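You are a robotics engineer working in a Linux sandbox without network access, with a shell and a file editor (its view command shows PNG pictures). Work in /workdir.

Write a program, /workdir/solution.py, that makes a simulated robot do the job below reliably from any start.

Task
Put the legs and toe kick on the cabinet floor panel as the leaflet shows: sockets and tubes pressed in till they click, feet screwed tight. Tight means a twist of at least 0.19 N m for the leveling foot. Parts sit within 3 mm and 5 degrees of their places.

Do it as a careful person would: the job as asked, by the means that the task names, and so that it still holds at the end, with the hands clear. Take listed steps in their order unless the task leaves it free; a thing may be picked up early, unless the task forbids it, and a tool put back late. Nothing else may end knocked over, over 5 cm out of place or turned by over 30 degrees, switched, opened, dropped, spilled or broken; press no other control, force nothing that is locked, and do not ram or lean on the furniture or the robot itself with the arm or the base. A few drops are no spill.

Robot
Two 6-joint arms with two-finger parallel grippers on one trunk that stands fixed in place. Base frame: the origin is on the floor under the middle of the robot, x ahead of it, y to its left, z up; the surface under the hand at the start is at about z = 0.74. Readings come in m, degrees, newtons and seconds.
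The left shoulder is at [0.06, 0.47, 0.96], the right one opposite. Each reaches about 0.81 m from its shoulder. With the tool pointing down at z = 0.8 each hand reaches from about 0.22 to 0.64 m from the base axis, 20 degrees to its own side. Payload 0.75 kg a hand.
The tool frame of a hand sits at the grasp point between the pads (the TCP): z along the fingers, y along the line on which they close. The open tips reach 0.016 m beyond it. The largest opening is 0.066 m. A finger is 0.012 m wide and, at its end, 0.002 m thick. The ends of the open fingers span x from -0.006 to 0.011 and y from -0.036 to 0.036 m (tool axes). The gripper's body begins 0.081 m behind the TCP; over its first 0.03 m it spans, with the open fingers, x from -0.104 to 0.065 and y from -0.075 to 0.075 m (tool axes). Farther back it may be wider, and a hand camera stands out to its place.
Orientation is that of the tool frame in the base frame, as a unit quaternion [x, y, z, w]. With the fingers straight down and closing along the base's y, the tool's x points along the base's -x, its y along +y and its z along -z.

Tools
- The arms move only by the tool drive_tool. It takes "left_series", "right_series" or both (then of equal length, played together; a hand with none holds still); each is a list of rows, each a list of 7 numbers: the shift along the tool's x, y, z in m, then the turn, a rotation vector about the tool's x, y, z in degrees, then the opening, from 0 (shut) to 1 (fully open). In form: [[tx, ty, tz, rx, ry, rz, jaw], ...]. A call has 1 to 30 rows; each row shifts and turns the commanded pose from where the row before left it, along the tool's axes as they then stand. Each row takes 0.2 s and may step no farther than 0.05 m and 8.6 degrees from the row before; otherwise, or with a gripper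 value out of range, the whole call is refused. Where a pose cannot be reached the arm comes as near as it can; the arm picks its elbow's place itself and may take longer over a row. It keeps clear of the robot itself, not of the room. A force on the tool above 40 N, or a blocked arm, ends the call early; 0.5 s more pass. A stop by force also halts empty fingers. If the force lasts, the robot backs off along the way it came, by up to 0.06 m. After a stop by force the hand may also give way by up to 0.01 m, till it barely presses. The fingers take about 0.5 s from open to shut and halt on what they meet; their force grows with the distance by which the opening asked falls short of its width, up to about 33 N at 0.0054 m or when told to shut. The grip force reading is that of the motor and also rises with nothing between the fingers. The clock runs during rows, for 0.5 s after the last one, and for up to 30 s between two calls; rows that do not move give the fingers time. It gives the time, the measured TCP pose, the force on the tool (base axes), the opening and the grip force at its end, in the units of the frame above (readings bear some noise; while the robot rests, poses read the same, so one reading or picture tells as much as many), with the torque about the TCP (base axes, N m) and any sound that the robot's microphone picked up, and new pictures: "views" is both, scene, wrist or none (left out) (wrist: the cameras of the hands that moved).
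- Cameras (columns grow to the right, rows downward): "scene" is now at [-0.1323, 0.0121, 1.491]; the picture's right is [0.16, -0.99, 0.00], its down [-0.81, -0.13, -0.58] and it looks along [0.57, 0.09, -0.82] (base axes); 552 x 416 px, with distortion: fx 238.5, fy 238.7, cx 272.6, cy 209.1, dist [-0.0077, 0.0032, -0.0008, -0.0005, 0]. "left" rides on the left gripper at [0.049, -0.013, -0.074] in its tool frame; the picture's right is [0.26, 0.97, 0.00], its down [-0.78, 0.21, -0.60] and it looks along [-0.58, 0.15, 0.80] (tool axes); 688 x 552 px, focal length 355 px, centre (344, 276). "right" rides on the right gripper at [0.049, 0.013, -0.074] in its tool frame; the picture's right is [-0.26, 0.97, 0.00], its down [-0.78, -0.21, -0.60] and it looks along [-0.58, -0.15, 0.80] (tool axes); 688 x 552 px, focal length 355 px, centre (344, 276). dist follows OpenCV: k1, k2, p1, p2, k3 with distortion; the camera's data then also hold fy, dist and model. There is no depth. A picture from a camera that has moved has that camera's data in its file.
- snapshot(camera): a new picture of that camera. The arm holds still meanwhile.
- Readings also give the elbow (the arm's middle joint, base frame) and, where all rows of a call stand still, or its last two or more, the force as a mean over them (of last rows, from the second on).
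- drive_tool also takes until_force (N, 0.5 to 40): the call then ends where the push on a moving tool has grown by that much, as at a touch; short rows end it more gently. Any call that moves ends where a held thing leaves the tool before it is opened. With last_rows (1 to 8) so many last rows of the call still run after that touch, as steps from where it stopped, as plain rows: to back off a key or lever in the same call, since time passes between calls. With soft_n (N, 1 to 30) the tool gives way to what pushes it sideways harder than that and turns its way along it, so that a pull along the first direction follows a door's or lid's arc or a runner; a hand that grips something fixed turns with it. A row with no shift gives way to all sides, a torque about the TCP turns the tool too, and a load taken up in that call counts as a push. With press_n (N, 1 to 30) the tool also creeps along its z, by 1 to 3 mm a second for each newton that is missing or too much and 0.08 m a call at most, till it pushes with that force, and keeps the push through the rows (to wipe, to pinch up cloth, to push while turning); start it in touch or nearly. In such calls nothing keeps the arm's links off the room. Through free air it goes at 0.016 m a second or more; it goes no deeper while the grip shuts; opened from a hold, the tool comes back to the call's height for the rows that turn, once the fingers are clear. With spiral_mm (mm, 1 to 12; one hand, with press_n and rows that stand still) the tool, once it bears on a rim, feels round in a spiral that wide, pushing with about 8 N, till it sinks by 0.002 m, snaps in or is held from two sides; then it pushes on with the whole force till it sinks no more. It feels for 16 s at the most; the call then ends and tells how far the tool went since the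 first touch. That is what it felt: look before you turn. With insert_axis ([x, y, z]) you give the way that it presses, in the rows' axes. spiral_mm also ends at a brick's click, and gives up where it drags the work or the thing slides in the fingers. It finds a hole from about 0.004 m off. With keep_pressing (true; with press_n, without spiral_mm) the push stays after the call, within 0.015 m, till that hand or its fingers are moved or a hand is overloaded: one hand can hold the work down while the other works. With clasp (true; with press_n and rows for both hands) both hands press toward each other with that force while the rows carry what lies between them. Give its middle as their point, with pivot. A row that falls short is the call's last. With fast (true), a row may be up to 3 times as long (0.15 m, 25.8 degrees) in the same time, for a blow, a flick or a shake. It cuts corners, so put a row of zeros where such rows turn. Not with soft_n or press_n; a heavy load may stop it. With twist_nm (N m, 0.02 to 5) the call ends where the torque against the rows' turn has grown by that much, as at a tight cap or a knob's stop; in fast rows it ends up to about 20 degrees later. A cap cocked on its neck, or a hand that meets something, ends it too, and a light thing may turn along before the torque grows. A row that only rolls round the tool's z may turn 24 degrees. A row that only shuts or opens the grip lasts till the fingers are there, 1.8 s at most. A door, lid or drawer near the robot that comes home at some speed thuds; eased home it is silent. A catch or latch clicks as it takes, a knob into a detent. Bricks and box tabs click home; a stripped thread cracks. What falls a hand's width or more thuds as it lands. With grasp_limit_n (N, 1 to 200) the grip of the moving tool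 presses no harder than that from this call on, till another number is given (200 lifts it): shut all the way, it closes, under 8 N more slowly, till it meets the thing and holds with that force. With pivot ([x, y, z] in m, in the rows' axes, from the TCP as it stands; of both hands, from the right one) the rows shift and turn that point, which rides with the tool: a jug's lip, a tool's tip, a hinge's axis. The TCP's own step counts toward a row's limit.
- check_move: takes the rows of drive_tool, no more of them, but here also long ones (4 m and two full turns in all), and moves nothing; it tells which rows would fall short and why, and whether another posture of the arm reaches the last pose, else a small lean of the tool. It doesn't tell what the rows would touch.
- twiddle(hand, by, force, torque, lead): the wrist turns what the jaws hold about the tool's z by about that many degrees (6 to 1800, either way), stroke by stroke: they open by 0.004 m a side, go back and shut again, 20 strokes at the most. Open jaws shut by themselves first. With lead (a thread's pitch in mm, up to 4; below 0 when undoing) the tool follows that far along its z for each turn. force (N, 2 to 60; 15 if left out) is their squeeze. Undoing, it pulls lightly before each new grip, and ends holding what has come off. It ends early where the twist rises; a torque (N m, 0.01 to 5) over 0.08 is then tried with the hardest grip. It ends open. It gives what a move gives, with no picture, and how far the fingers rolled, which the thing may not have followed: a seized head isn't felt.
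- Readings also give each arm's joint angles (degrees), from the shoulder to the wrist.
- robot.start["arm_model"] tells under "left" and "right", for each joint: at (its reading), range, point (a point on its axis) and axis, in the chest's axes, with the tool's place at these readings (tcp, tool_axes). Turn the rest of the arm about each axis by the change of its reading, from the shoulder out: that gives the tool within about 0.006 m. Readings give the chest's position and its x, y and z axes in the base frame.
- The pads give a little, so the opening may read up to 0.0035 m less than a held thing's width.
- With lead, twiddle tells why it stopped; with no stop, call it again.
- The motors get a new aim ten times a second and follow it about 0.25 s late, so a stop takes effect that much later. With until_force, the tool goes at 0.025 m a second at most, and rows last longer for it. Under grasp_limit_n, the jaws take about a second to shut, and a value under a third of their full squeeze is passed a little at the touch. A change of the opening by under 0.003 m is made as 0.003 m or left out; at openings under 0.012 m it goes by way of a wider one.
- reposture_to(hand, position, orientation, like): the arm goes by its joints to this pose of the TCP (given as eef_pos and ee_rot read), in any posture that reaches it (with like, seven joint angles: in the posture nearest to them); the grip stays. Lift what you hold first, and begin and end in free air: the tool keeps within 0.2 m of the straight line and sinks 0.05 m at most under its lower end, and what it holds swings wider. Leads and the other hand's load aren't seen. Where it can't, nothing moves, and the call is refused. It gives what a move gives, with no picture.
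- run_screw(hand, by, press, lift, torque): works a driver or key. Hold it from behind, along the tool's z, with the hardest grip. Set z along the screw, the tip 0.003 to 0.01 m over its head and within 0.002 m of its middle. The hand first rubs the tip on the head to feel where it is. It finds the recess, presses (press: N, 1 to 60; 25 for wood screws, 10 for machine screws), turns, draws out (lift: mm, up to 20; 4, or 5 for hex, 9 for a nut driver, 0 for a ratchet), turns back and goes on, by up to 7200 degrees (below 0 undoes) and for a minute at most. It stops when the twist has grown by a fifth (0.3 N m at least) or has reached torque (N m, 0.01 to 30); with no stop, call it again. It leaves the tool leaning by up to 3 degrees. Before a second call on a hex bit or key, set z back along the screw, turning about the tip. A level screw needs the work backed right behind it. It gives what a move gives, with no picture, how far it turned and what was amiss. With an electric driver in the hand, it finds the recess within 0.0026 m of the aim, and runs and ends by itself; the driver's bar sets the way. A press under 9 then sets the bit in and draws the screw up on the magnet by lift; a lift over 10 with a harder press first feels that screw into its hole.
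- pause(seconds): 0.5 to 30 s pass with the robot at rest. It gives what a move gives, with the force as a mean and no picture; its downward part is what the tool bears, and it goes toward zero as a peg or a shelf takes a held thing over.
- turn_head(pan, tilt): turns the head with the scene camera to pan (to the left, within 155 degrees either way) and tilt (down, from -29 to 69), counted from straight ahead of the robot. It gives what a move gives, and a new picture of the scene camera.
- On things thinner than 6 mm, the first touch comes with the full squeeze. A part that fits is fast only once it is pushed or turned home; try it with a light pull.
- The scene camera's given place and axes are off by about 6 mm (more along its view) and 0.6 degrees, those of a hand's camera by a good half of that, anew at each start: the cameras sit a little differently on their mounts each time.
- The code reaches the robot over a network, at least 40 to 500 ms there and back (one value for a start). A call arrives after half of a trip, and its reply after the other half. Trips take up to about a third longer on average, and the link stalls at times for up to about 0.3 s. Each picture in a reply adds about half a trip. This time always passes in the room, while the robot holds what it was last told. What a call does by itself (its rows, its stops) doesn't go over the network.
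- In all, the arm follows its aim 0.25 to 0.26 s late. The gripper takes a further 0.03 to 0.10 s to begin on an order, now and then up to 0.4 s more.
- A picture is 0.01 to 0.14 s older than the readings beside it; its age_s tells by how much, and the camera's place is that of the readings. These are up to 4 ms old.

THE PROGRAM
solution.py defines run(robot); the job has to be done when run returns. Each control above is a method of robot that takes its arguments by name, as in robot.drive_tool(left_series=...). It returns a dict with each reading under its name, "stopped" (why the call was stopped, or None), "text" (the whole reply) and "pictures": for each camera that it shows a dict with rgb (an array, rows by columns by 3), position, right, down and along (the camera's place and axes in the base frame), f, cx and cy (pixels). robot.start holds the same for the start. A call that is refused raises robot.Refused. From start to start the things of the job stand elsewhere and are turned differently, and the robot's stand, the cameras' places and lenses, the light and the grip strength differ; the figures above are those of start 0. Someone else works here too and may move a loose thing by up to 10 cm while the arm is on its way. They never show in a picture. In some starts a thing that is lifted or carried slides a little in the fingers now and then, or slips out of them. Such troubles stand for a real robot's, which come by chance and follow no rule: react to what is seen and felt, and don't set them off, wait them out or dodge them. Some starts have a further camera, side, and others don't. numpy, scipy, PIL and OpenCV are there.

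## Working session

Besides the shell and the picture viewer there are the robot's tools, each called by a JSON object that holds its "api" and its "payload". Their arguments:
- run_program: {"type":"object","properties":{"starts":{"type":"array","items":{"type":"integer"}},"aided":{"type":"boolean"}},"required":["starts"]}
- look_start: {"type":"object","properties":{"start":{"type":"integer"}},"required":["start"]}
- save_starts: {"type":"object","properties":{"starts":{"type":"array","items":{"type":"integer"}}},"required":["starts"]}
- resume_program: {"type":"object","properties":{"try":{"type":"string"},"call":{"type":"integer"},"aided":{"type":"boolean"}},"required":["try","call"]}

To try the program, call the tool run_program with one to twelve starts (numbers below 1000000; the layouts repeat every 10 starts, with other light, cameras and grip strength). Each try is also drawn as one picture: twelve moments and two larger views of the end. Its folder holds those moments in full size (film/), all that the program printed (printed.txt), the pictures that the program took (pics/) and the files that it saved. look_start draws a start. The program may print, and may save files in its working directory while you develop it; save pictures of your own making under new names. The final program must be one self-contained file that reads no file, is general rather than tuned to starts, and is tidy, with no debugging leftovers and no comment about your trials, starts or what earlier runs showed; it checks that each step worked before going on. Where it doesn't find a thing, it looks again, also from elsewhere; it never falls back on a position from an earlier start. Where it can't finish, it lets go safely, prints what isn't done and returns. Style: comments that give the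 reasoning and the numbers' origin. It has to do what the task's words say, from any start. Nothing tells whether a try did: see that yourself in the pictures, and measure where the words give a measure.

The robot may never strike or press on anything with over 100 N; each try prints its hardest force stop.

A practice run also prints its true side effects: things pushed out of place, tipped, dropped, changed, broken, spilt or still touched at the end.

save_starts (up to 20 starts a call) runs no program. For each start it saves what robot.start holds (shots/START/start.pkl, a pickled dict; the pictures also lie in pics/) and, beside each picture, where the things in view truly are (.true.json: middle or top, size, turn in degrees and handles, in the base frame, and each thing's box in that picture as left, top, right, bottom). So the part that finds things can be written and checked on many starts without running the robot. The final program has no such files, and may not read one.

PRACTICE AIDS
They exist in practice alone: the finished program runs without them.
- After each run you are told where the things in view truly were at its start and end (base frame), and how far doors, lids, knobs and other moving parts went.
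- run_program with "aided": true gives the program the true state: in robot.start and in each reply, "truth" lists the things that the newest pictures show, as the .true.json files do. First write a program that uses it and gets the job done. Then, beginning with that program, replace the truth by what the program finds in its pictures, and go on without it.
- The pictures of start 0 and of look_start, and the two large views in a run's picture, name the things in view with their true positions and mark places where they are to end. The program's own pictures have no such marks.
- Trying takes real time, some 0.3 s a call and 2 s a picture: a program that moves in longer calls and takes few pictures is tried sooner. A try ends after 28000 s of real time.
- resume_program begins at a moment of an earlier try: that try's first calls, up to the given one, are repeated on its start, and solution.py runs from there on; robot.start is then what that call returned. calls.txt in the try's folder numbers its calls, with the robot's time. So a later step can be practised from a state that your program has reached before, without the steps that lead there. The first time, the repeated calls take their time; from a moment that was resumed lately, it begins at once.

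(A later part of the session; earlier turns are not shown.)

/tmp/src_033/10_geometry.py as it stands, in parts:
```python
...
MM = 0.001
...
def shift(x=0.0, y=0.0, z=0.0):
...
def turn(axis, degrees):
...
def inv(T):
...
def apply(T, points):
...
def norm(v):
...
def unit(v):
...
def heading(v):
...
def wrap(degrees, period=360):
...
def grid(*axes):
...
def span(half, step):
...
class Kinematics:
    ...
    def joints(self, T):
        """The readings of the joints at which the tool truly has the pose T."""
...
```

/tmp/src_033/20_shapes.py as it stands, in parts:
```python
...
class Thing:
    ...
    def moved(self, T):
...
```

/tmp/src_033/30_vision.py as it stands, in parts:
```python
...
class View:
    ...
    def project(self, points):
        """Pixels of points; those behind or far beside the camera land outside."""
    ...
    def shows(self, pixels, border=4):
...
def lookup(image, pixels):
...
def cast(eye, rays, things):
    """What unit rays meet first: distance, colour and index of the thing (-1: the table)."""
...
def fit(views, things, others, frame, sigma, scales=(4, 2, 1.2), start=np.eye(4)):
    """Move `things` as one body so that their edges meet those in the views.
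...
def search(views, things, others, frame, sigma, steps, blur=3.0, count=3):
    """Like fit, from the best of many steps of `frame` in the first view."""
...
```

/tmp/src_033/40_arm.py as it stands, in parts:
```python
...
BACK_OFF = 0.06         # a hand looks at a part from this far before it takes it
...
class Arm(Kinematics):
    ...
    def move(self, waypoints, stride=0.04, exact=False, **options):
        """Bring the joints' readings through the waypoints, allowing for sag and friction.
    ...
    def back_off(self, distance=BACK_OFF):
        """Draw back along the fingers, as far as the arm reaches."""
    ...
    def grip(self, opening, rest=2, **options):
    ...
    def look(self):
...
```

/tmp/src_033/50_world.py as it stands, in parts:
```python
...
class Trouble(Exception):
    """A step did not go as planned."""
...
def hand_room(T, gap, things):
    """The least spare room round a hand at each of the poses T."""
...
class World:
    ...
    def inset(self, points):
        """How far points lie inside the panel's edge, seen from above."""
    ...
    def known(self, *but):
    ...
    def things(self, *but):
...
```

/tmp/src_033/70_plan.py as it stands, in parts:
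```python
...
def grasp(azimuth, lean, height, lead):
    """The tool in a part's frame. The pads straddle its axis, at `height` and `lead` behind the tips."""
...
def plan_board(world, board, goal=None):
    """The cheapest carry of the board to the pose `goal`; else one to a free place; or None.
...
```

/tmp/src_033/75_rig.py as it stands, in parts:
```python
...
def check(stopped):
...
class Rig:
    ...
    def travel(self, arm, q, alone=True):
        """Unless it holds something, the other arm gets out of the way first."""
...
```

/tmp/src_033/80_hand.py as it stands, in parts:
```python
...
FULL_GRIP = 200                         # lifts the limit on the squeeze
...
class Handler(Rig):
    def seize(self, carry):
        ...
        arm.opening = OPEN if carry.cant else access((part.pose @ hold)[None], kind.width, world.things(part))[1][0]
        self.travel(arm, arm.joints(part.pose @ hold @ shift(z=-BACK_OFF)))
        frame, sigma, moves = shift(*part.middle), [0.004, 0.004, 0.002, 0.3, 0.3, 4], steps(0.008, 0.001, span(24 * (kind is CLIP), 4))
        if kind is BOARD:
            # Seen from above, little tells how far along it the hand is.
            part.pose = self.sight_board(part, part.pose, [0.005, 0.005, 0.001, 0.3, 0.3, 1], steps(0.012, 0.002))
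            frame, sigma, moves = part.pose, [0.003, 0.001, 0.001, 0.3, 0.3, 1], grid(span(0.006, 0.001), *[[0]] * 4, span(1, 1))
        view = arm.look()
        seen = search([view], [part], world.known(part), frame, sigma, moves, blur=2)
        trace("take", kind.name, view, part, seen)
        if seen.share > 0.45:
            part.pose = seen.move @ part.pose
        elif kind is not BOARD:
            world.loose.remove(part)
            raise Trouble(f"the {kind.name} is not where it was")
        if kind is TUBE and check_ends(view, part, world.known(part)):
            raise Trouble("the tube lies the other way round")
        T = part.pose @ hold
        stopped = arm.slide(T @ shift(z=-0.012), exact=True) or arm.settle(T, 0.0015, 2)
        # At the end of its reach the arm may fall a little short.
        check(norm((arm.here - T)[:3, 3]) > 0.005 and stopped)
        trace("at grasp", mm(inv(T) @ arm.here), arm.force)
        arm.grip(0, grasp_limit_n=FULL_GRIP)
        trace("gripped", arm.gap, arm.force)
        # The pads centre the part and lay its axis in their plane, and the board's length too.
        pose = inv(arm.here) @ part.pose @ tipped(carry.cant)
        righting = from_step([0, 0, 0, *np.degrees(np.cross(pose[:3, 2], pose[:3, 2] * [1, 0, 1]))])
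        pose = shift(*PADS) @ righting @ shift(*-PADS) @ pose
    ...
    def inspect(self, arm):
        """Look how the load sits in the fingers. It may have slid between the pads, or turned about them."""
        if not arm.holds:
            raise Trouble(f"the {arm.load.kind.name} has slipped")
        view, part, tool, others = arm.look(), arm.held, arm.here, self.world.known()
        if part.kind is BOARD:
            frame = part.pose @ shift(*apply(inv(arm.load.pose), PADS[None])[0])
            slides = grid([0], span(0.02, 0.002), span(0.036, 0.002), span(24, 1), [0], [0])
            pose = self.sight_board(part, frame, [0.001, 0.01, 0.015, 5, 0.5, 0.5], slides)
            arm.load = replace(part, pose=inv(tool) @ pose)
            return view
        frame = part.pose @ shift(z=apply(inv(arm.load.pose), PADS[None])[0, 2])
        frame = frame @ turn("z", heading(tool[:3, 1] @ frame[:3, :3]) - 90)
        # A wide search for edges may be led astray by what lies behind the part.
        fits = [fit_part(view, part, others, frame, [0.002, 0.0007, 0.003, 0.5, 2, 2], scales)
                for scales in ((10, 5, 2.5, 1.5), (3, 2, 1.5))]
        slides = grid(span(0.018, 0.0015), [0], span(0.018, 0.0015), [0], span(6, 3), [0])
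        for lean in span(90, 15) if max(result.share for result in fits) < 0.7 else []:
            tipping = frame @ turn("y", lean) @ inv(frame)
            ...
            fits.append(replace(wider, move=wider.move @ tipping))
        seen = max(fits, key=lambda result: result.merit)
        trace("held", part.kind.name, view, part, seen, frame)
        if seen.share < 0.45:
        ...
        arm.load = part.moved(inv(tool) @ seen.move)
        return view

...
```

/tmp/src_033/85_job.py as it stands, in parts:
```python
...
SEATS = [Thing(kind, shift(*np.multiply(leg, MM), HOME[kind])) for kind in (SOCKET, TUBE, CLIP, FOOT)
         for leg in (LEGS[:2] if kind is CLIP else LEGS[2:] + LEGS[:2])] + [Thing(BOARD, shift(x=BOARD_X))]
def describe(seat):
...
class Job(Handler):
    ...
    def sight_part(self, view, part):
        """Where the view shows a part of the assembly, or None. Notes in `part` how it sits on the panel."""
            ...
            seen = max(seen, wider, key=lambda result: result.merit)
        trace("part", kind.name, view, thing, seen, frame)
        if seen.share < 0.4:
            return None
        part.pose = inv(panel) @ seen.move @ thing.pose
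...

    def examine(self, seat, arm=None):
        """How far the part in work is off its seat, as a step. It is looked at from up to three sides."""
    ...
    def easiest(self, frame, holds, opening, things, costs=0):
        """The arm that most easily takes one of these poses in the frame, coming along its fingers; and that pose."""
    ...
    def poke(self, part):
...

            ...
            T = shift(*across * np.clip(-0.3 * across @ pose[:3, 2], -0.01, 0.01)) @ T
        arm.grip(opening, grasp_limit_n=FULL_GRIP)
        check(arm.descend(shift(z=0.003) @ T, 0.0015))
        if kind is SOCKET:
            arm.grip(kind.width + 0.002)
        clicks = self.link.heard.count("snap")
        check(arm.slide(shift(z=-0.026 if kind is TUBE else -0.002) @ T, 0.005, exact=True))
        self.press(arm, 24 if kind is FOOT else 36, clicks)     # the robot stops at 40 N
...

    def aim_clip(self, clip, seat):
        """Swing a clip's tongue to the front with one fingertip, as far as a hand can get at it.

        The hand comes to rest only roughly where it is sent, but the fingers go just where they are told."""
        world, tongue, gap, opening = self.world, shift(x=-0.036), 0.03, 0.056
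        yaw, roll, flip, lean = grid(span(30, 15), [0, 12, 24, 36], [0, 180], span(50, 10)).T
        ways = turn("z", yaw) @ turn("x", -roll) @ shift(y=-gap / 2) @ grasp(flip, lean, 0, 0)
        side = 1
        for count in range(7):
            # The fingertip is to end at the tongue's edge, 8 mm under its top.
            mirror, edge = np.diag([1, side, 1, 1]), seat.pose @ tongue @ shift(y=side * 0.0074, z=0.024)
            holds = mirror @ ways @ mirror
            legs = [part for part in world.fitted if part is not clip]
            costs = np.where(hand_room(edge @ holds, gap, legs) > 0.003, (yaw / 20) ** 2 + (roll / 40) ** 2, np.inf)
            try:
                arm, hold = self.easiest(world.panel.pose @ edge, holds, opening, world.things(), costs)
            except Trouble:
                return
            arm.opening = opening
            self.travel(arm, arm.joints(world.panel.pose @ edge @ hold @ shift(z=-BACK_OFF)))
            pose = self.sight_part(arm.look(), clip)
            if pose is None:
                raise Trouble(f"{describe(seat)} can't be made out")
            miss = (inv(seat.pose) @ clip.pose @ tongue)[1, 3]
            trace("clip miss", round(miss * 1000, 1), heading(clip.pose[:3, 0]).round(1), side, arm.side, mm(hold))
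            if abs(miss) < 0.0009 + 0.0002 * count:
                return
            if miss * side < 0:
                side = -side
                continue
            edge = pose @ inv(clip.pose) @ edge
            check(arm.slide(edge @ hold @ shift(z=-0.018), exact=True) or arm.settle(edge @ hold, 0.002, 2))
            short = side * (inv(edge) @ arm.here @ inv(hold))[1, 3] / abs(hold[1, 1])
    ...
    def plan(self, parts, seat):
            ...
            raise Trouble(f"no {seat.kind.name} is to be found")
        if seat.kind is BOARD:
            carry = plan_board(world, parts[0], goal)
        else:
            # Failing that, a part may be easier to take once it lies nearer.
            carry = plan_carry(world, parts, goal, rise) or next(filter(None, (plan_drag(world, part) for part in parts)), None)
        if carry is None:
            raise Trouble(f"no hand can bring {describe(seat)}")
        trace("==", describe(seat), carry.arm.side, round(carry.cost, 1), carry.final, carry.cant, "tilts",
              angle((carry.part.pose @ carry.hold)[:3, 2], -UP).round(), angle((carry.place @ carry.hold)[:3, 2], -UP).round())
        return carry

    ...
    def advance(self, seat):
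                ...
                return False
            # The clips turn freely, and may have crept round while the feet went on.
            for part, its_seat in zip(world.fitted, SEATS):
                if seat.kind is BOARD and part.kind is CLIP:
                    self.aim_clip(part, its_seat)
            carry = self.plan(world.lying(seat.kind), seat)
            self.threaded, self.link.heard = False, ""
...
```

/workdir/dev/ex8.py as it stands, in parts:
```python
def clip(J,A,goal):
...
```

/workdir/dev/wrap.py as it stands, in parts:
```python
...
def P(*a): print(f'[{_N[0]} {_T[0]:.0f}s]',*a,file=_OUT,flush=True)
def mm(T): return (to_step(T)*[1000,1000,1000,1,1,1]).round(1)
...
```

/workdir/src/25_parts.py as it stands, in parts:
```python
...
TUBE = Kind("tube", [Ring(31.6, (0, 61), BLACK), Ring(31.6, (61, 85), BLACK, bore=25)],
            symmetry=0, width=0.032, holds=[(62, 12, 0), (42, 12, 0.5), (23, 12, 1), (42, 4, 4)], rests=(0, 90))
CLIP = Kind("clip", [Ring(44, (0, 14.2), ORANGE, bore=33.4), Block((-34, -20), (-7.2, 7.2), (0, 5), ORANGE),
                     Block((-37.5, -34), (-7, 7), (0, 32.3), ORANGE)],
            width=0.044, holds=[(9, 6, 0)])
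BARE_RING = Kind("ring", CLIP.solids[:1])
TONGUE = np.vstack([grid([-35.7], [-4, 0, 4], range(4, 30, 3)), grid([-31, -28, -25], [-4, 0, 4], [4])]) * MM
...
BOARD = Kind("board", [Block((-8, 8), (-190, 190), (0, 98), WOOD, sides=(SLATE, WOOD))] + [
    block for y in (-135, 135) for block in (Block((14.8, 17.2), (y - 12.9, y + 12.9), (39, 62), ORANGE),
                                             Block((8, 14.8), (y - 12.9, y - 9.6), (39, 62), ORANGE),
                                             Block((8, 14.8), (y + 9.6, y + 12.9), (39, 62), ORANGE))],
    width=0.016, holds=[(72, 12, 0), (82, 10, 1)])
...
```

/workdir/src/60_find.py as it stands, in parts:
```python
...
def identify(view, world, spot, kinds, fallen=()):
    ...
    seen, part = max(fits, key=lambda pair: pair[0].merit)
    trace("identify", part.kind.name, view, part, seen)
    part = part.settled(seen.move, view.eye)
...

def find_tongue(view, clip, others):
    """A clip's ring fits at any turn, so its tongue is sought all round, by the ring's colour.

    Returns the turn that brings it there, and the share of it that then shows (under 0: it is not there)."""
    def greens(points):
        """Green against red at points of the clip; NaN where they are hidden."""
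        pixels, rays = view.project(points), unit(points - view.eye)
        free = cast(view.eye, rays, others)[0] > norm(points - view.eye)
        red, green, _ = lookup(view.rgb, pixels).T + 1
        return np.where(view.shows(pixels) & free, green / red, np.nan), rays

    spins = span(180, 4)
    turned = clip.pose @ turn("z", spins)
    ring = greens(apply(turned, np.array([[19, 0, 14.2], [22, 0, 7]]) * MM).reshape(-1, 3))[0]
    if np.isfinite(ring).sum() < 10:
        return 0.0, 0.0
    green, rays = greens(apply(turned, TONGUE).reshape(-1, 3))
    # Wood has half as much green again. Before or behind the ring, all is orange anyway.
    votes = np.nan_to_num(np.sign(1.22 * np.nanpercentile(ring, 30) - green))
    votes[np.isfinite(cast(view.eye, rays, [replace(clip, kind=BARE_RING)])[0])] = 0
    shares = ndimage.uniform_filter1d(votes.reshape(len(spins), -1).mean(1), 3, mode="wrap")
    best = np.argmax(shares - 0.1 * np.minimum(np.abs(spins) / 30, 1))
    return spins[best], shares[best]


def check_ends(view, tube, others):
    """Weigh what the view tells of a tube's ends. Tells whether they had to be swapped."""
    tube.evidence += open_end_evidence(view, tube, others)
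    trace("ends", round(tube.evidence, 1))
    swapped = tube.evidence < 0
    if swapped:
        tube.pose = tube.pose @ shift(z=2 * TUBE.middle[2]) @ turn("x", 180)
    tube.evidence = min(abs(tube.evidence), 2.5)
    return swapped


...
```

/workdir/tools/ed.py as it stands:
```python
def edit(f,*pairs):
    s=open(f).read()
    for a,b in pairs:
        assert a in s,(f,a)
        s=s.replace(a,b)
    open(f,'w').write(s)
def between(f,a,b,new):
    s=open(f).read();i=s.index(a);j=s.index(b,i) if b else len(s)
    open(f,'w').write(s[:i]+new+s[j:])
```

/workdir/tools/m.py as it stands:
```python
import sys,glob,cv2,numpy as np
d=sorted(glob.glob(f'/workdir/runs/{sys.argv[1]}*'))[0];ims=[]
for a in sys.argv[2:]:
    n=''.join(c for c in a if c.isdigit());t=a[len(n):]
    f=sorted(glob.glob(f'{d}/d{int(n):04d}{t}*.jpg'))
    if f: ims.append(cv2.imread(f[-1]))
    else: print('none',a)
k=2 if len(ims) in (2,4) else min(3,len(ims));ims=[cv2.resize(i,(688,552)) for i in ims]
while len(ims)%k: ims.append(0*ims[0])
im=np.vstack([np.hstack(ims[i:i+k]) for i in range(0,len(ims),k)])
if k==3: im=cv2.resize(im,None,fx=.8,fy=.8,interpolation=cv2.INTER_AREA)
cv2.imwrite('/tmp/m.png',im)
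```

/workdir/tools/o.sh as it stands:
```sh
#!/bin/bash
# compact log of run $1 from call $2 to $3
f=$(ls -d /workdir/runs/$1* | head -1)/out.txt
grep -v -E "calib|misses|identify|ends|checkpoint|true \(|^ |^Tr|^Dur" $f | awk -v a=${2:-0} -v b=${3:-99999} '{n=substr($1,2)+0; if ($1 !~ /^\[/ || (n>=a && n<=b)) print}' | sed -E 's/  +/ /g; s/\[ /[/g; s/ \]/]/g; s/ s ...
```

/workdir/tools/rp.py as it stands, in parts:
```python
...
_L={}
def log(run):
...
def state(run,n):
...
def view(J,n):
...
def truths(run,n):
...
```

```bash
cd /workdir && for d in runs/0{24,25,28,30,32,33}_start*; do echo -n "$(basename $d | sed 's/_start/:/') "; grep "clip miss" $d/out.txt | awk '{printf "%d ", $6}'; echo -n "| "; done | fold -w 200; python3 tools/m.py 033_start115 356held 358held 369held 371held 377held 383part
```

```text
024:30 1 1 | 024:31 0 -10 -2 | 024:32 1 1 0 | 024:33 -1 -1 -1 0 0 0 2 2 0 | 024:34 1 0 0 0 | 024:35 0 0 | 024:36 1 -1 | 024:37 0 0 0 0 0 | 024:38 0 -2 -2 -2 -2 | 024:39 | 025:40 0 0 | 025:41 -9 -3 0 -
2 0 | 025:42 | 025:43 | 025:44 0 0 | 025:45 -3 -3 1 1 0 0 | 025:46 | 025:47 -10 -2 -13 1 | 025:48 0 0 | 025:49 1 0 | 028:60 1 -15 0 3 1 0 3 1 0 3 2 0 3 3 0 0 1 0 1 0 1 0 1 0 | 028:61 0 -5 0 | 028:62 -
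1 0 0 | 028:63 1 -1 | 028:64 0 4 4 1 0 | 028:65 0 0 0 0 0 1 0 1 0 0 0 0 0 0 0 0 0 1 0 0 0 0 0 0 | 028:66 0 0 | 028:67 -1 0 3 3 2 1 | 028:68 1 -7 -1 | 028:69 0 0 | 030:80 0 2 | 030:81 0 0 | 030:82 7 6 
0 1 | 030:83 0 -5 -2 -2 -2 | 030:84 0 2 2 0 0 | 030:85 -1 0 | 030:86 1 0 | 030:87 0 0 | 030:88 0 1 | 030:89 0 0 | 032:100 0 0 | 032:101 1 0 | 032:102 0 1 | 032:103 0 0 | 032:104 0 0 | 032:105 -2 -2 3 
3 -2 1 | 032:106 1 0 | 032:107 2 2 -9 -9 -3 -1 -3 -2 -2 | 032:108 | 032:109 -1 -1 0 0 0 0 | 033:108 0 -2 -32 -50 -50 -50 -51 -51 0 -50 -50 -51 -51 -51 -51 -51 | 033:110 1 0 | 033:111 1 -5 0 | 033:112 
0 1 | 033:113 3 3 0 2 2 | 033:114 1 0 | 033:115 20 20 0 0 | 033:116 0 -1 | 033:117 29 30 20 13 0 0 | 033:118 0 0 0 0 | 033:119 0 0 | none 358held
```

View /tmp/m.png

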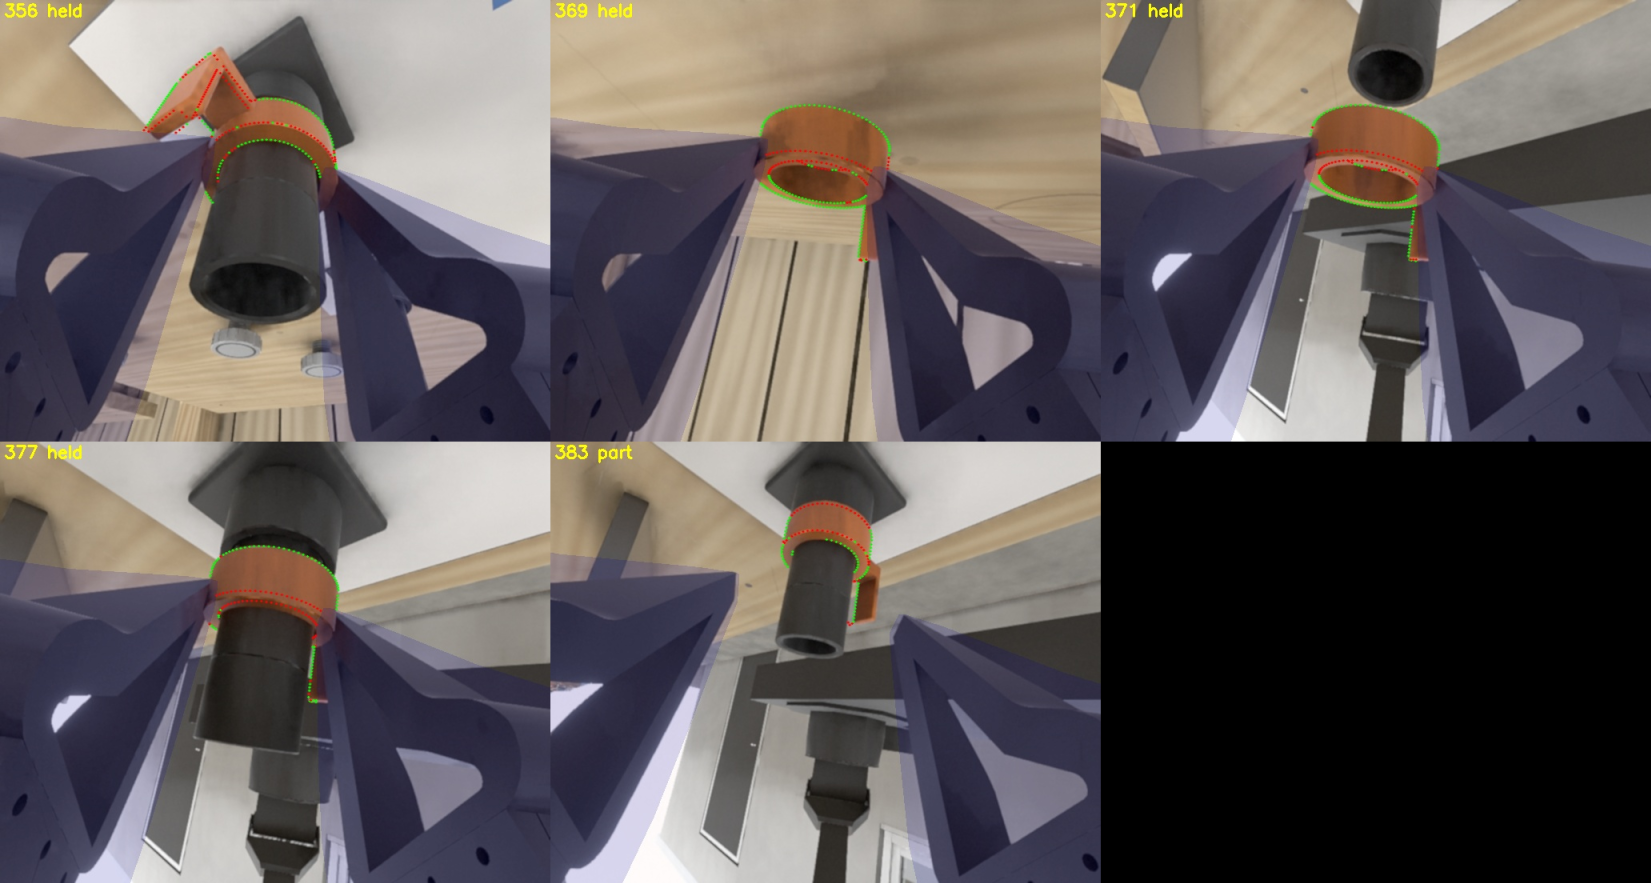

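```bash
cd /workdir && cat > /tmp/a.py <<'E'
exec(open('/workdir/tools/rp.py').read())
for R in('033_start115','033_start117'):
  L=log(R);last={};P=[t for t in truths(R,0) if 'panel' in t['name']][0]['centre']
  for n in sorted(L):
    for t in truths(R,n):
        c=t.get('centre')
        if c and ('clip' in t['name']) and 0.79<c[2]<0.81 and c[0]<P[0]-.04 and abs(abs(c[1]-P[1])-.135)<.03:
            k=c[1]>P[1]
            if abs(t['yaw']-last.get(k,999))>2.5: print(R,n,L[n][0],k,c,t['yaw']);last[k]=t['yaw']
E
python3 /tmp/a.py; for r in 115 117; do tools/o.sh 033_start$r | grep -E "clip miss|nudged|DONE the (clip|foot)|part clip|off " | awk '/DONE the tube/{p=1} /clip|nudged|DONE/' | cut -c1-110; done
```

```text
033_start115 357 drive_tool False [0.348, -0.034, 0.803] -95.0
033_start115 378 drive_tool True [0.35, 0.235, 0.804] -91.0
033_start115 1119 drive_tool False [0.345, -0.039, 0.803] -70.0
033_start115 1248 drive_tool False [0.346, -0.035, 0.803] -91.0
033_start117 358 drive_tool False [0.348, 0.067, 0.809] -89.0
033_start117 379 drive_tool True [0.348, 0.336, 0.809] -90.0
033_start117 519 drive_tool False [0.349, 0.066, 0.803] -94.0
033_start117 662 drive_tool False [0.348, 0.061, 0.803] -60.0
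033_start117 1273 drive_tool False [0.347, 0.064, 0.803] -70.0
033_start117 1281 drive_tool False [0.348, 0.066, 0.803] -77.0
033_start117 1288 drive_tool False [0.347, 0.067, 0.803] -90.0
[362 705s] part clip 0.68 n 139 [-0.4 -0.1 -0.9 0.1 0.1 -3.9]
[362 705s] DONE the clip at the front right
[383 742s] part clip 0.69 n 108 [-1.2 0.5 -1.3 -0.3 -0.6 -24.6]
[410 783s] part clip 0.81 n 138 [-0.6 0.6 -1. 0. 0.1 0.1]
[410 783s] DONE the clip at the front left
[757 1374s] DONE the foot at the rear right
[918 1622s] DONE the foot at the rear left
[1057 1833s] DONE the foot at the front right
[1241 2114s] DONE the foot at the front left
[1243 2118s] part clip 0.73 n 93 [1. -0.3 0.2 0.1 0.4 24.2]
[1243 2118s] clip miss -12.9 20.3 1 left [-2.7 -15. 16.1 0. 160. 0.]
[1245 2120s] part clip 0.77 n 117 [-0. -0.3 -0.3 -0.2 -0.3 -0.1]
[1245 2120s] clip miss -13.2 20.2 -1 left [1.3 15.2 16.1 20.9 158.8 -3.7]
[1248 2127s] nudged 0.0309 0.0314 [-0.9 1.2 1.4 -0.2 -0. -0.2]
[1252 2131s] part clip 0.81 n 101 [1.1 0.8 0.2 0.1 0.1 -20.8]
[1252 2131s] clip miss 0.8 -0.7 -1 left [1.3 15.2 16.1 20.9 158.8 -3.7]
[1254 2135s] part clip 0.73 n 101 [0.5 -0.3 -0.5 -0.1 0.4 -0.2]
[1254 2135s] clip miss 0.4 -0.1 1 left [-2.7 -15. 16.1 0. 160. 0.]
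[365 736s] part clip 0.80 n 142 [-0.7 0.5 -0.7 0.2 0.2 0.1]
[365 736s] DONE the clip at the front right
[386 772s] part clip 0.82 n 143 [0.6 -0.5 -1.4 -0.4 0.1 -0.2]
[386 772s] DONE the clip at the front left
[790 1509s] DONE the foot at the rear right
[936 1758s] DONE the foot at the rear left
[1111 2058s] DONE the foot at the front right
[1266 2314s] DONE the foot at the front left
[1268 2318s] part clip 0.71 n 96 [0.8 -0.6 -0.4 0.1 0.3 29.8]
[1268 2318s] clip miss -18.1 29.9 1 left [-2.7 -15. 16.1 0. 160. 0.]
[1270 2321s] part clip 0.76 n 121 [-0.5 0.1 -0.1 -0.2 -0.5 0.1]
[1270 2321s] clip miss -18.3 30.0 -1 left [1.3 15.2 16.1 20.9 158.8 -3.7]
[1273 2329s] nudged 0.0294 0.0284 [1.4 -5.1 -0.2 0.7 -0.2 0.4]
[1277 2333s] part clip 0.79 n 105 [1.4 -0.1 0.4 -0.1 0.1 -9.8]
[1277 2333s] clip miss -12.2 20.2 -1 left [1.3 15.2 16.1 20.9 158.8 -3.7]
[1281 2342s] nudged 0.0299 0.0301 [2.4 -3.7 -1.4 0. 0.5 0.2]
[1285 2347s] part clip 0.77 n 92 [0.3 0.2 -0.4 -0.3 -0. -7.2]
[1285 2347s] clip miss -7.6 13.0 -1 left [1.3 15.2 16.1 20.9 158.8 -3.7]
[1288 2355s] nudged 0.0281 0.0276 [-1.7 -1.5 1. 0.2 0. -0.5]
[1292 2360s] part clip 0.79 n 95 [-0.2 -0.3 0.2 -0.1 -0. -13.]
[1292 2360s] clip miss 0.1 -0.0 -1 left [-2.7 15. 16.1 0. 160. 0.]
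[1294 2364s] part clip 0.74 n 100 [0.5 0.2 -0.3 0.1 0.3 0.2]
[1294 2364s] clip miss -0.3 -0.0 1 left [1.3 -15.2 16.1 -20.9 158.8 3.7]
```

```bash
cd /workdir && cat > /tmp/e.py <<'E'
exec(open('/workdir/tools/ed.py').read())
between('src/60_find.py','def find_tongue','def check_ends','''def find_tongue(view, clip, others):
    """The turn of a clip that lays its tongue on the ring's colour, and the share of the tongue that then shows."""
    def greens(points):
        """Green against red at points of the clip, NaN where they are hidden; and the rays to them."""
        pixels, rays = view.project(points), unit(points - view.eye)
        free = cast(view.eye, rays, others)[0] > norm(points - view.eye)
        red, green, _ = lookup(view.rgb, pixels).T + 1
        return np.where(view.shows(pixels) & free, green / red, np.nan), rays

    spins = span(180, 4)
    turned = clip.pose @ turn("z", spins)
    ring, _ = greens(apply(turned, np.array([[19, 0, 14.2], [22, 0, 7]]) * MM).reshape(-1, 3))
    if np.isfinite(ring).sum() < 10:
        return 0, 0.0
    green, rays = greens(apply(turned, TONGUE).reshape(-1, 3))
    # Wood has about half as much green again. Before or behind the ring, all is orange anyway.
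    votes = np.nan_to_num(np.sign(1.22 * np.nanpercentile(ring, 30) - green))
    votes[np.isfinite(cast(view.eye, rays, [replace(clip, kind=BARE_RING)])[0])] = 0
    shares = ndimage.uniform_filter1d(votes.reshape(len(spins), -1).mean(1), 3, mode="wrap")
    # A tongue that is hidden is taken to be where it was.
    best = np.argmax(shares - 0.1 * np.minimum(np.abs(spins) / 30, 1))
    return spins[best], shares[best]


def with_tongue(view, part, others, seen):
    """A clip's ring fits at any turn. So the fit `seen` is done anew if the tongue shows somewhere else."""
    spin = find_tongue(view, part.moved(seen.move), others)[0] if part.kind is CLIP else 0
    if abs(spin) < 6:
        return seen
    pose = seen.move @ part.pose @ turn("z", spin)
    seen = fit([view], [replace(part, pose=pose)], others, pose, [0.001, 0.001, 0.001, 0.3, 0.3, 3])
    return replace(seen, move=seen.move @ pose @ inv(part.pose))


''')
edit('src/60_find.py',('''    trace("identify", part.kind.name''','''    seen = with_tongue(view, part, known, seen)
    trace("identify", part.kind.name'''))
edit('src/80_hand.py',('''        seen = search([view], [part], world.known(part), frame, sigma, moves, blur=2)
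        trace("take", kind.name, view, part, seen)
''','''        seen = search([view], [part], world.known(part), frame, sigma, moves, blur=2)
        seen = with_tongue(view, part, world.known(part), seen)
        trace("take", kind.name, view, part, seen)
'''),('''        if kind is TUBE and check_ends(view, part, world.known(part)):
            raise Trouble("the tube lies the other way round")
''','''        if kind is TUBE and check_ends(view, part, world.known(part)):
            raise Trouble("the tube lies the other way round")
        if kind is CLIP and abs(heading(seen.move[:3, 0])) > 30:
            raise Trouble("the clip points another way")
'''),('''        seen = max(fits, key=lambda result: result.merit)
        trace("held", part.kind.name''','''        seen = with_tongue(view, part, others, max(fits, key=lambda result: result.merit))
        trace("held", part.kind.name'''))
edit('src/85_job.py',('''        trace("part", kind.name, view, thing, seen, frame)
        if seen.share < 0.4:
''','''        seen = with_tongue(view, thing, others, seen)
        trace("part", kind.name, view, thing, seen, frame)
        if seen.share < 0.4 or (kind is CLIP and find_tongue(view, thing.moved(seen.move), others)[1] < 0.25):
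'''))
E
python3 /tmp/e.py; cat > /tmp/c3.py <<'E'
# post-install looks at clips, against the truth
exec(open('/workdir/tools/rp.py').read())
import sys,re
for R in sys.argv[1:]:
    d=f'/workdir/runs/{R}';lines=open(d+'/out.txt').read().split('\n');o=[]
    for i,l in enumerate(lines):
        if '] part clip' in l and '] off ' in lines[i+1]:
            n=int(l[1:].split()[0]);J=state(R,n-1);v=view(J,n);part=J.world.fitted[-1];G=[]
            if part.kind is not CLIP: continue
            def trace(*w):
                if w[0]=='part': G.append((w[4].share,find_tongue(w[2],w[3].moved(w[4].move),[t for t in J.world.known() if not(t.kind is CLIP and norm(t.middle-w[3].middle)<.02)])[1]))
            pose=J.sight_part(v,part);c=(J.world.panel.pose@part.pose)[:3,3];tr=None
            for k in range(n+1,n-12,-1):
                T=[t for t in truths(R,k) if 'clip' in t['name'] and norm(np.array(t['centre'][:2])-c[:2])<.02]
                if T: tr=T[0]['yaw'];break
            o.append(f"{n}: old {l.split()[-1][:-1]} new {heading(part.pose[:3,0]):.0f} err {wrap(heading(pose[:3,0])-90-tr) if tr is not None and pose is not None else np.nan:.0f} ({G[0][0]:.2f} {G[0][1]:.2f})")
    print(R[-3:],' | '.join(o),flush=True);_L.clear()
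E
(python3 /tmp/c3.py 033_start108 033_start11{0..9} > /tmp/c1.txt 2>&1 & python3 /tmp/c3.py 032_start10{0..7} 032_start109 > /tmp/c2.txt 2>&1; wait); cat /tmp/c1.txt /tmp/c2.txt | cut -c1-200
```

```text
108 350: old 1.2 new 1 err 0 (0.72 0.81) | 373: old 24.1 new -57 err 1 (0.75 0.84) | 398: old 0.8 new -51 err 1 (0.76 1.00)
110 324: old 1.6 new 2 err 1 (0.72 0.76) | 348: old 0.2 new 0 err 0 (0.76 0.37)
111 301: old 1.4 new 1 err -1 (0.82 0.91) | 324: old -0.3 new -0 err -0 (0.94 0.91)
112 325: old 0.5 new 0 err -0 (0.80 0.89) | 350: old 1.4 new 1 err -0 (0.81 0.69)
113 350: old 0.2 new 0 err 1 (0.88 0.87) | 374: old -0.1 new -0 err 0 (0.86 0.89)
114 335: old -0.7 new -1 err 0 (0.80 0.89) | 359: old -0.2 new -0 err -0 (0.81 0.87)
115 362: old -3.9 new -4 err 1 (0.68 0.59) | 383: old -24.6 new -1 err 0 (0.55 0.70) | 410: old 0.1 new 0 err -0 (0.81 0.89)
116 401: old -0.2 new -0 err 1 (0.75 0.81) | 424: old -0.9 new -1 err -0 (0.89 0.87)
117 365: old 0.1 new 0 err -0 (0.80 0.87) | 386: old -0.2 new -0 err -0 (0.82 0.87)
118 360: old  new 1 err 0 (0.76 0.82) | 381: old -4.5 new -4 err -0 (0.75 0.69) | 406: old -0.1 new -0 err -0 (0.83 1.00)
119 346: old 0.5 new 1 err -0 (0.85 0.89) | 368: old -0.6 new -1 err 0 (0.87 1.00)
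100 333: old  new 1 err 1 (0.75 0.79) | 355: old -0.1 new -0 err 1 (0.86 0.45)
101 299: old 0.8 new 1 err -0 (0.83 0.89) | 321: old 2.2 new 2 err -0 (0.96 0.98)
102 342: old 0.8 new 1 err -1 (0.76 0.87) | 363: old 1.4 new 1 err -1 (0.81 0.87)
103 384: old 0.6 new 1 err 1 (0.81 0.87) | 409: old -0.4 new -0 err 0 (0.81 0.89)
104 332: old -0.4 new -0 err -1 (0.83 0.89) | 353: old 0.5 new 1 err -1 (0.76 0.89)
105 347: old 1.5 new 1 err 1 (0.66 0.56) | 383: old 0.2 new 0 err 0 (0.85 0.89)
106 336: old 1.6 new 2 err -0 (0.75 0.79) | 357: old -0.8 new -1 err -0 (0.91 0.76)
107 335: old 0.1 new 0 err 0 (0.79 0.89) | 356: old  new -3 err 0 (0.85 0.91)
109 372: old -1.1 new -1 err 1 (0.90 0.83) | 394: old 0.3 new 0 err 0 (0.70 0.54)
```

```bash
cd /workdir && cat > /tmp/e.py <<'E'
exec(open('/workdir/tools/ed.py').read())
edit('src/85_job.py',('''        if seen.share < 0.4 or (kind is CLIP and find_tongue(view, thing.moved(seen.move), others)[1] < 0.25):
            return None
        part.pose = inv(panel) @ seen.move @ thing.pose
        return seen.move @ thing.pose
''','''        if seen.share < 0.4:
            return None
        thing = thing.moved(seen.move)
        part.pose = inv(panel) @ thing.pose
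        return thing.pose if kind is not CLIP or find_tongue(view, thing, others)[1] > 0.25 else None
'''))
between('src/85_job.py','    def aim_clip','            edge = pose @ inv(clip.pose) @ edge','''    def aim_clip(self, clip, seat):
        """Swing a clip's tongue to the front with one fingertip. Tells whether it then points there.

        The hand comes to rest only roughly where it is sent, but the fingers go just where they are told.
        Each of them travels 13 mm, of which 9 mm (14 degrees) are used."""
        world, tongue, gap, opening = self.world, shift(x=-0.036), 0.03, 0.056
        yaw, roll, flip, lean = grid(span(30, 15), [0, 12, 24, 36], [0, 180], span(50, 10)).T
        ways = turn("z", yaw) @ turn("x", -roll) @ shift(y=-gap / 2) @ grasp(flip, lean, 0, 0)
        for count in range(18):
            swing = heading(clip.pose[:3, 0])
            side, stage = -1 if swing > 0 else 1, swing - np.clip(swing, -14, 14)
            # The fingertip is to end at the tongue's edge, 8 mm under its top.
            edge = seat.pose @ turn("z", stage) @ tongue @ shift(y=side * 0.0074, z=0.024)
            holds = np.diag([1, side, 1, 1]) @ ways @ np.diag([1, side, 1, 1])
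            legs = [part for part in world.fitted if part is not clip]
            costs = np.where(hand_room(edge @ holds, gap, legs) > 0.003, (yaw / 20) ** 2 + (roll / 40) ** 2, np.inf)
            try:
                arm, hold = self.easiest(world.panel.pose @ edge, holds, opening, world.things(), costs)
            except Trouble:
                break
            arm.opening = opening
            self.travel(arm, arm.joints(world.panel.pose @ edge @ hold @ shift(z=-BACK_OFF)))
            pose = self.sight_part(arm.look(), clip)
            if pose is None:
                raise Trouble(f"{describe(seat)} can't be made out")
            miss = (inv(seat.pose @ turn("z", stage)) @ clip.pose @ tongue)[:2, 3]
            trace("clip miss", round(miss[1] * 1000, 1), heading(clip.pose[:3, 0]).round(1), side, arm.side, mm(hold))
            if not stage and miss[0] < 0 and abs(miss[1]) < min(0.0009 + 0.0002 * count, 0.002):
                return True
            if miss[0] > 0 or not 0 < side * miss[1] < 0.0105:
                continue        # it has turned since the last look
''')
edit('src/85_job.py',('''            arm.grip(opening, grasp_limit_n=FULL_GRIP)
            check(arm.back_off())

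    def hang''','''            arm.grip(opening, grasp_limit_n=FULL_GRIP)
            check(arm.back_off())
            clip.pose = clip.pose @ turn("z", stage - heading(clip.pose[:3, 0]))
        return abs(heading(clip.pose[:3, 0])) < 5

    def hang'''),('''            # The clips turn freely, and may have crept round while the feet went on.
            for part, its_seat in zip(world.fitted, SEATS):
                if seat.kind is BOARD and part.kind is CLIP:
                    self.aim_clip(part, its_seat)
''',''),('''        if seat.kind is BOARD:
            carry = plan_board(world, parts[0], goal)
        else:
''','''        if seat.kind is BOARD:
            # The clips turn freely, and may have crept round while the feet went on.
            if all([self.aim_clip(part, its_seat) for part, its_seat in zip(world.fitted, SEATS) if part.kind is CLIP]):
                carry = plan_board(world, parts[0], world.panel.pose @ seat.pose)
            elif world.inset(parts[0].middle) > 0:
                carry = plan_board(world, parts[0])     # it stands in the way to them
            else:
                raise Trouble("a clip's tongue can't be turned to the front")
        else:
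'''))
E
python3 /tmp/e.py; grep -n "def plan(self" -A26 src/85_job.py; cat tools/sub.sh; cat dev/faults.py | cut -c1-200 | head -30; grep -n "aim_clip\|sight_part\|with_tongue\|find_tongue" tools/kin.py
```

```text
457:    def plan(self, parts, seat):
458-        world = self.world
459-        goal, rise = world.panel.pose @ seat.pose, ENTRY[seat.kind] - HOME[seat.kind] + HOVER[seat.kind]
460-        if not parts:
461-            raise Trouble(f"no {seat.kind.name} is to be found")
462-        if seat.kind is BOARD:
463-            # The clips turn freely, and may have crept round while the feet went on.
464-            if all([self.aim_clip(part, its_seat) for part, its_seat in zip(world.fitted, SEATS) if part.kind is CLIP]):
465-                carry = plan_board(world, parts[0], world.panel.pose @ seat.pose)
466-            elif world.inset(parts[0].middle) > 0:
467-                carry = plan_board(world, parts[0])     # it stands in the way to them
468-            else:
469-                raise Trouble("a clip's tongue can't be turned to the front")
470-        else:
471-            # Failing that, a part may be easier to take once it lies nearer.
472-            carry = plan_carry(world, parts, goal, rise) or next(filter(None, (plan_drag(world, part) for part in parts)), None)
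473-        if carry is None:
474-            raise Trouble(f"no hand can bring {describe(seat)}")
475-        trace("==", describe(seat), carry.arm.side, round(carry.cost, 1), carry.final, carry.cant, "tilts",
476-              angle((carry.part.pose @ carry.hold)[:3, 2], -UP).round(), angle((carry.place @ carry.hold)[:3, 2], -UP).round())
477-        return carry
478-
479-    def make_way(self, seat):
480-        """Move one thing that blocks a part, or fetch a part that the legs will block. Tells whether there was one.
481-
482-        While the table is still full, only the way to the sockets is cleared."""
483-        world, order = self.world, [*KIT, BOARD]
#!/bin/bash
# dev program with a subset of the seats, e.g. tools/sub.sh 2,3,6,7,8,9,14
cd /workdir; cat src/[0-9]*.py dev/truth.py > solution.py
echo "SEATS=[SEATS[i] for i in ($1,)]" >> solution.py
cat dev/wrap.py dev/faults.py >> solution.py; python3 -m py_compile solution.py
# ---- dev fault injection, by start number ----
import os as _os
_START=int(_os.getcwd().split('start')[-1]) if 'start' in _os.getcwd() else -1
PRY={33:11,34:12}
_ri=Job.run_in;_cnt=[0]
def _run_in(s,arm,poses):
    _ri(s,arm,poses)
    if PRY.get(_START)==s.done:
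        _cnt[0]+=1
        if _cnt[0]==2:
            arm.grip(0,grasp_limit_n=30);T=arm.here;c=(s.world.panel.pose@SEATS[s.done].pose)[:3,3];d=unit(T[:3,1]*[1,1,0]);piv=shift(*(c[:2]+.028*d[:2]),PANEL_Z)
            P('INJECT pry',arm.follow(piv@from_step(np.outer(np.linspace(0,13,5),[0,0,0,*np.cross(UP,d)]))@inv(piv)@T,.005))
Job.run_in=_run_in

# drops in mid carry: seat index -> share of the way
DROP={41:{1:.5,10:.4},42:{8:.5,11:.7},43:{2:.75,12:.3},44:{9:.35,13:.55},46:{0:.3,5:.6,10:.8}}.get(_START,{})
_tv=Job.travel
def _travel(s,arm,q,alone=True):
    if arm.load and s.done in DROP and arm.load.kind is SEATS[s.done].kind:
        for o in s.arms:
            if o is not arm: s.park(o)
        f=DROP.pop(s.done);way=s.world.path(arm,q);rows=arm.subdivide(np.array([arm.q,*way]),.04);k=max(int(len(rows)*f),1);rows=rows[:k+3][:30];k=min(k,len(rows)-1)
        aims=np.concatenate([[arm.aim],arm.links(rows-SAG*arm.levers(rows))[2]]);R=to_step(inv(aims[:-1])@aims[1:]);R[:,:3]*=np.minimum(1,.049/norm(R[:,:3]))[:,None];R[:,3:]*=np.minimum(1,8.5/norm(R[:
        r=s.link.call('drive_tool',**{arm.side+'_series':[[*map(float,x),min(arm.gap+.008,OPEN)/OPEN*(i>=k-1)] for i,x in enumerate(R)]});arm.rebase(arm.read_pose(r));arm.opening=arm.gap
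        P('INJECT drop',arm.load.kind.name,arm.links(rows[k])[2][:3,3]);raise Trouble('dropped')
    return _tv(s,arm,q,alone)
Job.travel=_travel
_sv=Job.survey
def _survey(s):
    _sv(s);r=s.link.robot.snapshot(camera='scene');T=r.get('truth',[]);T=T['things'] if isinstance(T,dict) else T
```

```bash
cd /workdir && cat > /tmp/e.py <<'E'
exec(open('/workdir/tools/ed.py').read())
edit('src/85_job.py',('''            clip.pose = clip.pose @ turn("z", stage - heading(clip.pose[:3, 0]))
        return abs(heading(clip.pose[:3, 0])) < 5
''','''            # The next look is from where it is expected: a degree short of its aim.
            clip.pose = clip.pose @ turn("z", stage - side - heading(clip.pose[:3, 0]))
        return False
'''),('''            except Trouble:
                break
            arm.opening = opening
''','''            except Trouble:
                return abs(swing) < 5
            arm.opening = opening
'''),('''plan_board(world, parts[0], world.panel.pose @ seat.pose)''','''plan_board(world, parts[0], goal)'''))
E
python3 /tmp/e.py; cat > dev/twist.py <<'E'

# clips are put on turned aside, to test aim_clip
TW={140:(50,-35),141:(-70,25),142:(110,-50),143:(-30,170),144:(35,75),145:(-120,-20)}.get(_START)
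if TW:
    _S0=[s for s in SEATS];_ci=[i for i,s in enumerate(SEATS) if s.kind is CLIP]
    for i,a in zip(_ci,TW): SEATS[i]=replace(SEATS[i],pose=SEATS[i].pose@turn('z',a))
    _fin=Job.finish
    def _finish(s,seat,arm):
        if seat.kind is not CLIP: return _fin(s,seat,arm)
        s.examine(seat,arm);s.world.fitted[-1].pose=s.world.fitted[-1].pose@turn('z',-heading(s.world.fitted[-1].pose[:3,0])*(_START%2));SEATS[s.done]=_S0[s.done];return True
    Job.finish=_finish
E
tools/sub.sh 2,3,6,7,8,9,14 && cat dev/twist.py >> solution.py && python3 -m py_compile solution.py; sed -n 1,200p tools/kin.py | cut -c1-170 | head -70
```

```text
# kinematic stand-in: the real Job on random layouts with perfect perception. usage: kin.py FROM TO [v]
import os;os.environ['OMP_NUM_THREADS']=os.environ['OPENBLAS_NUM_THREADS']='1'
exec(open('/workdir/tools/rp.py').read());cv2.setNumThreads(1)
import copy,traceback
V=len(sys.argv)>3;NOTE=[]
def trace(*w):
    if V and (str(w[0]).startswith(('==','DONE','screw'))): print('  ',*w)
    if w[0]=='TROUBLE': NOTE.append(f'{JJ.done}:{w[1]}');V and traceback.print_exc(limit=-3)
    if w[0]=='TROUBLE' and len(NOTE)>8: raise Stop('stuck')
    if w[0]=='screw' and w[2]<10: NOTE.append(f'stroke{w[2]}')
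def checkpoint(J): pass
def base(lay):
    f=f'/tmp/base{lay}.pk'
    if not os.path.exists(f):
        run=f'030_start8{lay}';d=f'/workdir/runs/{run}';L=log(run);S=L[0][2]
        pickle.dump((pickle.load(open(sorted(glob.glob(d+'/state*.pk'))[0],'rb')),dict(S,pictures={c:pic(S,c) for c in S['pictures']})),open(f,'wb'));_L.clear()
    e,S=pickle.load(open(f,'rb'));J=_dec(e,Link(type('R',(),dict(start=S))()));J.world.arms=J.arms;J.errors=(Trouble,);return J,S
def layout(seed):
    g=np.random.default_rng(seed);J,S=base(seed%10);W=J.world;u=g.uniform
    w=seed>=300;p=np.array([u(.35-.015*w,.435+.015*w),W.panel.pose[1,3]+u(-.025,.025)*(1+w)]);W.panel=Thing(PANEL,shift(*p,PANEL_Z)@turn('z',u(-4,4)*(1+.5*w)));W.loose=[]
    def ok(t,gap):
        pts=apply(t.pose,t.kind.outline)
        return W.inset(pts).max()<-.018 and covers(W.top,pts).all() and all(cKDTree(apply(o.pose,o.kind.outline)[:,:2]).query(pts[:,:2])[0].min()>gap for o in W.loose) an
    while True:
        b=Thing(BOARD,shift(min(p[0]+u(.165,.27),.7),p[1]+u(-.11,.09),TABLE_Z)@turn('z',u(-15,15)*(1+.3*w)+180*(u()<.25)))
        if ok(b,0): break
    W.loose=[b]
    for k in [CLIP]*2+[SOCKET,TUBE,FOOT]*4:
        behind=u()<(.04 if k in(CLIP,SOCKET) else .1)
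        for n in range(9999):
            y=p[1]+(u(-.25,.1) if behind and n<300 else u(.24,.51) if k in(CLIP,SOCKET) else u(-.52,-.22));x=u(.255,.68)
            t=Thing(k,shift(x,y,TABLE_Z)@turn('z',u(0,360))@k.rest(turn('y',90*(k is TUBE))),2.5);d=min(norm((t.middle-a.shoulder)[:2]) for a in J.arms)
            if d<(.745 if k is not SOCKET or behind else .63) and (x>b.pose[0,3] or abs(y-p[1])>.22) and ok(t,.02): W.loose.append(t);break
    for a in J.arms: a._q=J.parking(a).astype(float);a.opening=OPEN;a.fake_gap=None
    J.S=S;return J
Arm.q=property(lambda s:s._q);Arm.here=property(lambda s:s.tool(s._q));Arm.force=np.zeros(3)
Arm.gap=property(lambda s:s.load.kind.width if s.load else s.opening)
def _move(s,w,*a,**k):
    q=np.array(w[-1],float)
    if not np.isfinite(q).all(): return 'out of reach'
    s._q=q
Arm.move=_move;Arm.command=Arm.confirm_aim=Arm.push=Arm.calibrate=lambda *a,**k:None
def _roll(s,d,**k): s._q=s._q+[0,0,0,0,0,d]
Arm.roll=_roll
_BL={}
def _call(s,c,camera=None,**k): return dict(pictures={camera:JJ.S['pictures'][camera]})
Link.call=_call
_vi=View.__init__
def _view(s,p,pose):
    s.pose=pose;s.focal=np.array([p['f'],p.get('fy',p['f'])]);s.centre=np.array([p['cx'],p['cy']])-.5;s.lens=p.get('dist');s.hidden=np.zeros(p['rgb'].shape[:2],bool)
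View.__init__=_view
def fit(views,things,others,*a,**k):
    n=expected_edges(views[0],things,others).trust.sum()
    if len(things)==1 and n<(15 if things[0].kind is BOARD else 30): NOTE.append(f'{JJ.done}:dim-{things[0].kind.name}{n:.0f}@'+'<'.join(f.name for f in traceback.extract
    return Fit(np.eye(4),n,n)
search=fit
def fit_part(v,p,o,*a): return fit([v],[p],o)
check_ends=lambda *a:False
def _wig(s,arm,rim): check(arm.slide(shift(z=-.006)@rim@inv(arm.load.pose)));return True
Job.wiggle_in=_wig
def _press(s,arm,most,*a):
    if arm.load: check(arm.slide(shift(z=PANEL_Z+HOME[arm.load.kind]-arm.held.pose[2,3])@arm.here));s.link.heard+=' snap'
Job.press=_press
def _screw(s,foot,seat):
    arm,st=s.straddle(foot);s.threaded=True
    for z in (0,-.012):
        check(arm.slide(shift(z=z)@st[0]) or s.twist(arm,shift(z=z)@st) or s.twist(arm,shift(z=z)@st[::-1]))
    foot.pose=seat.pose;check(arm.back_off(.045));return True
Job.screw=_screw
_fin=Job.finish
```

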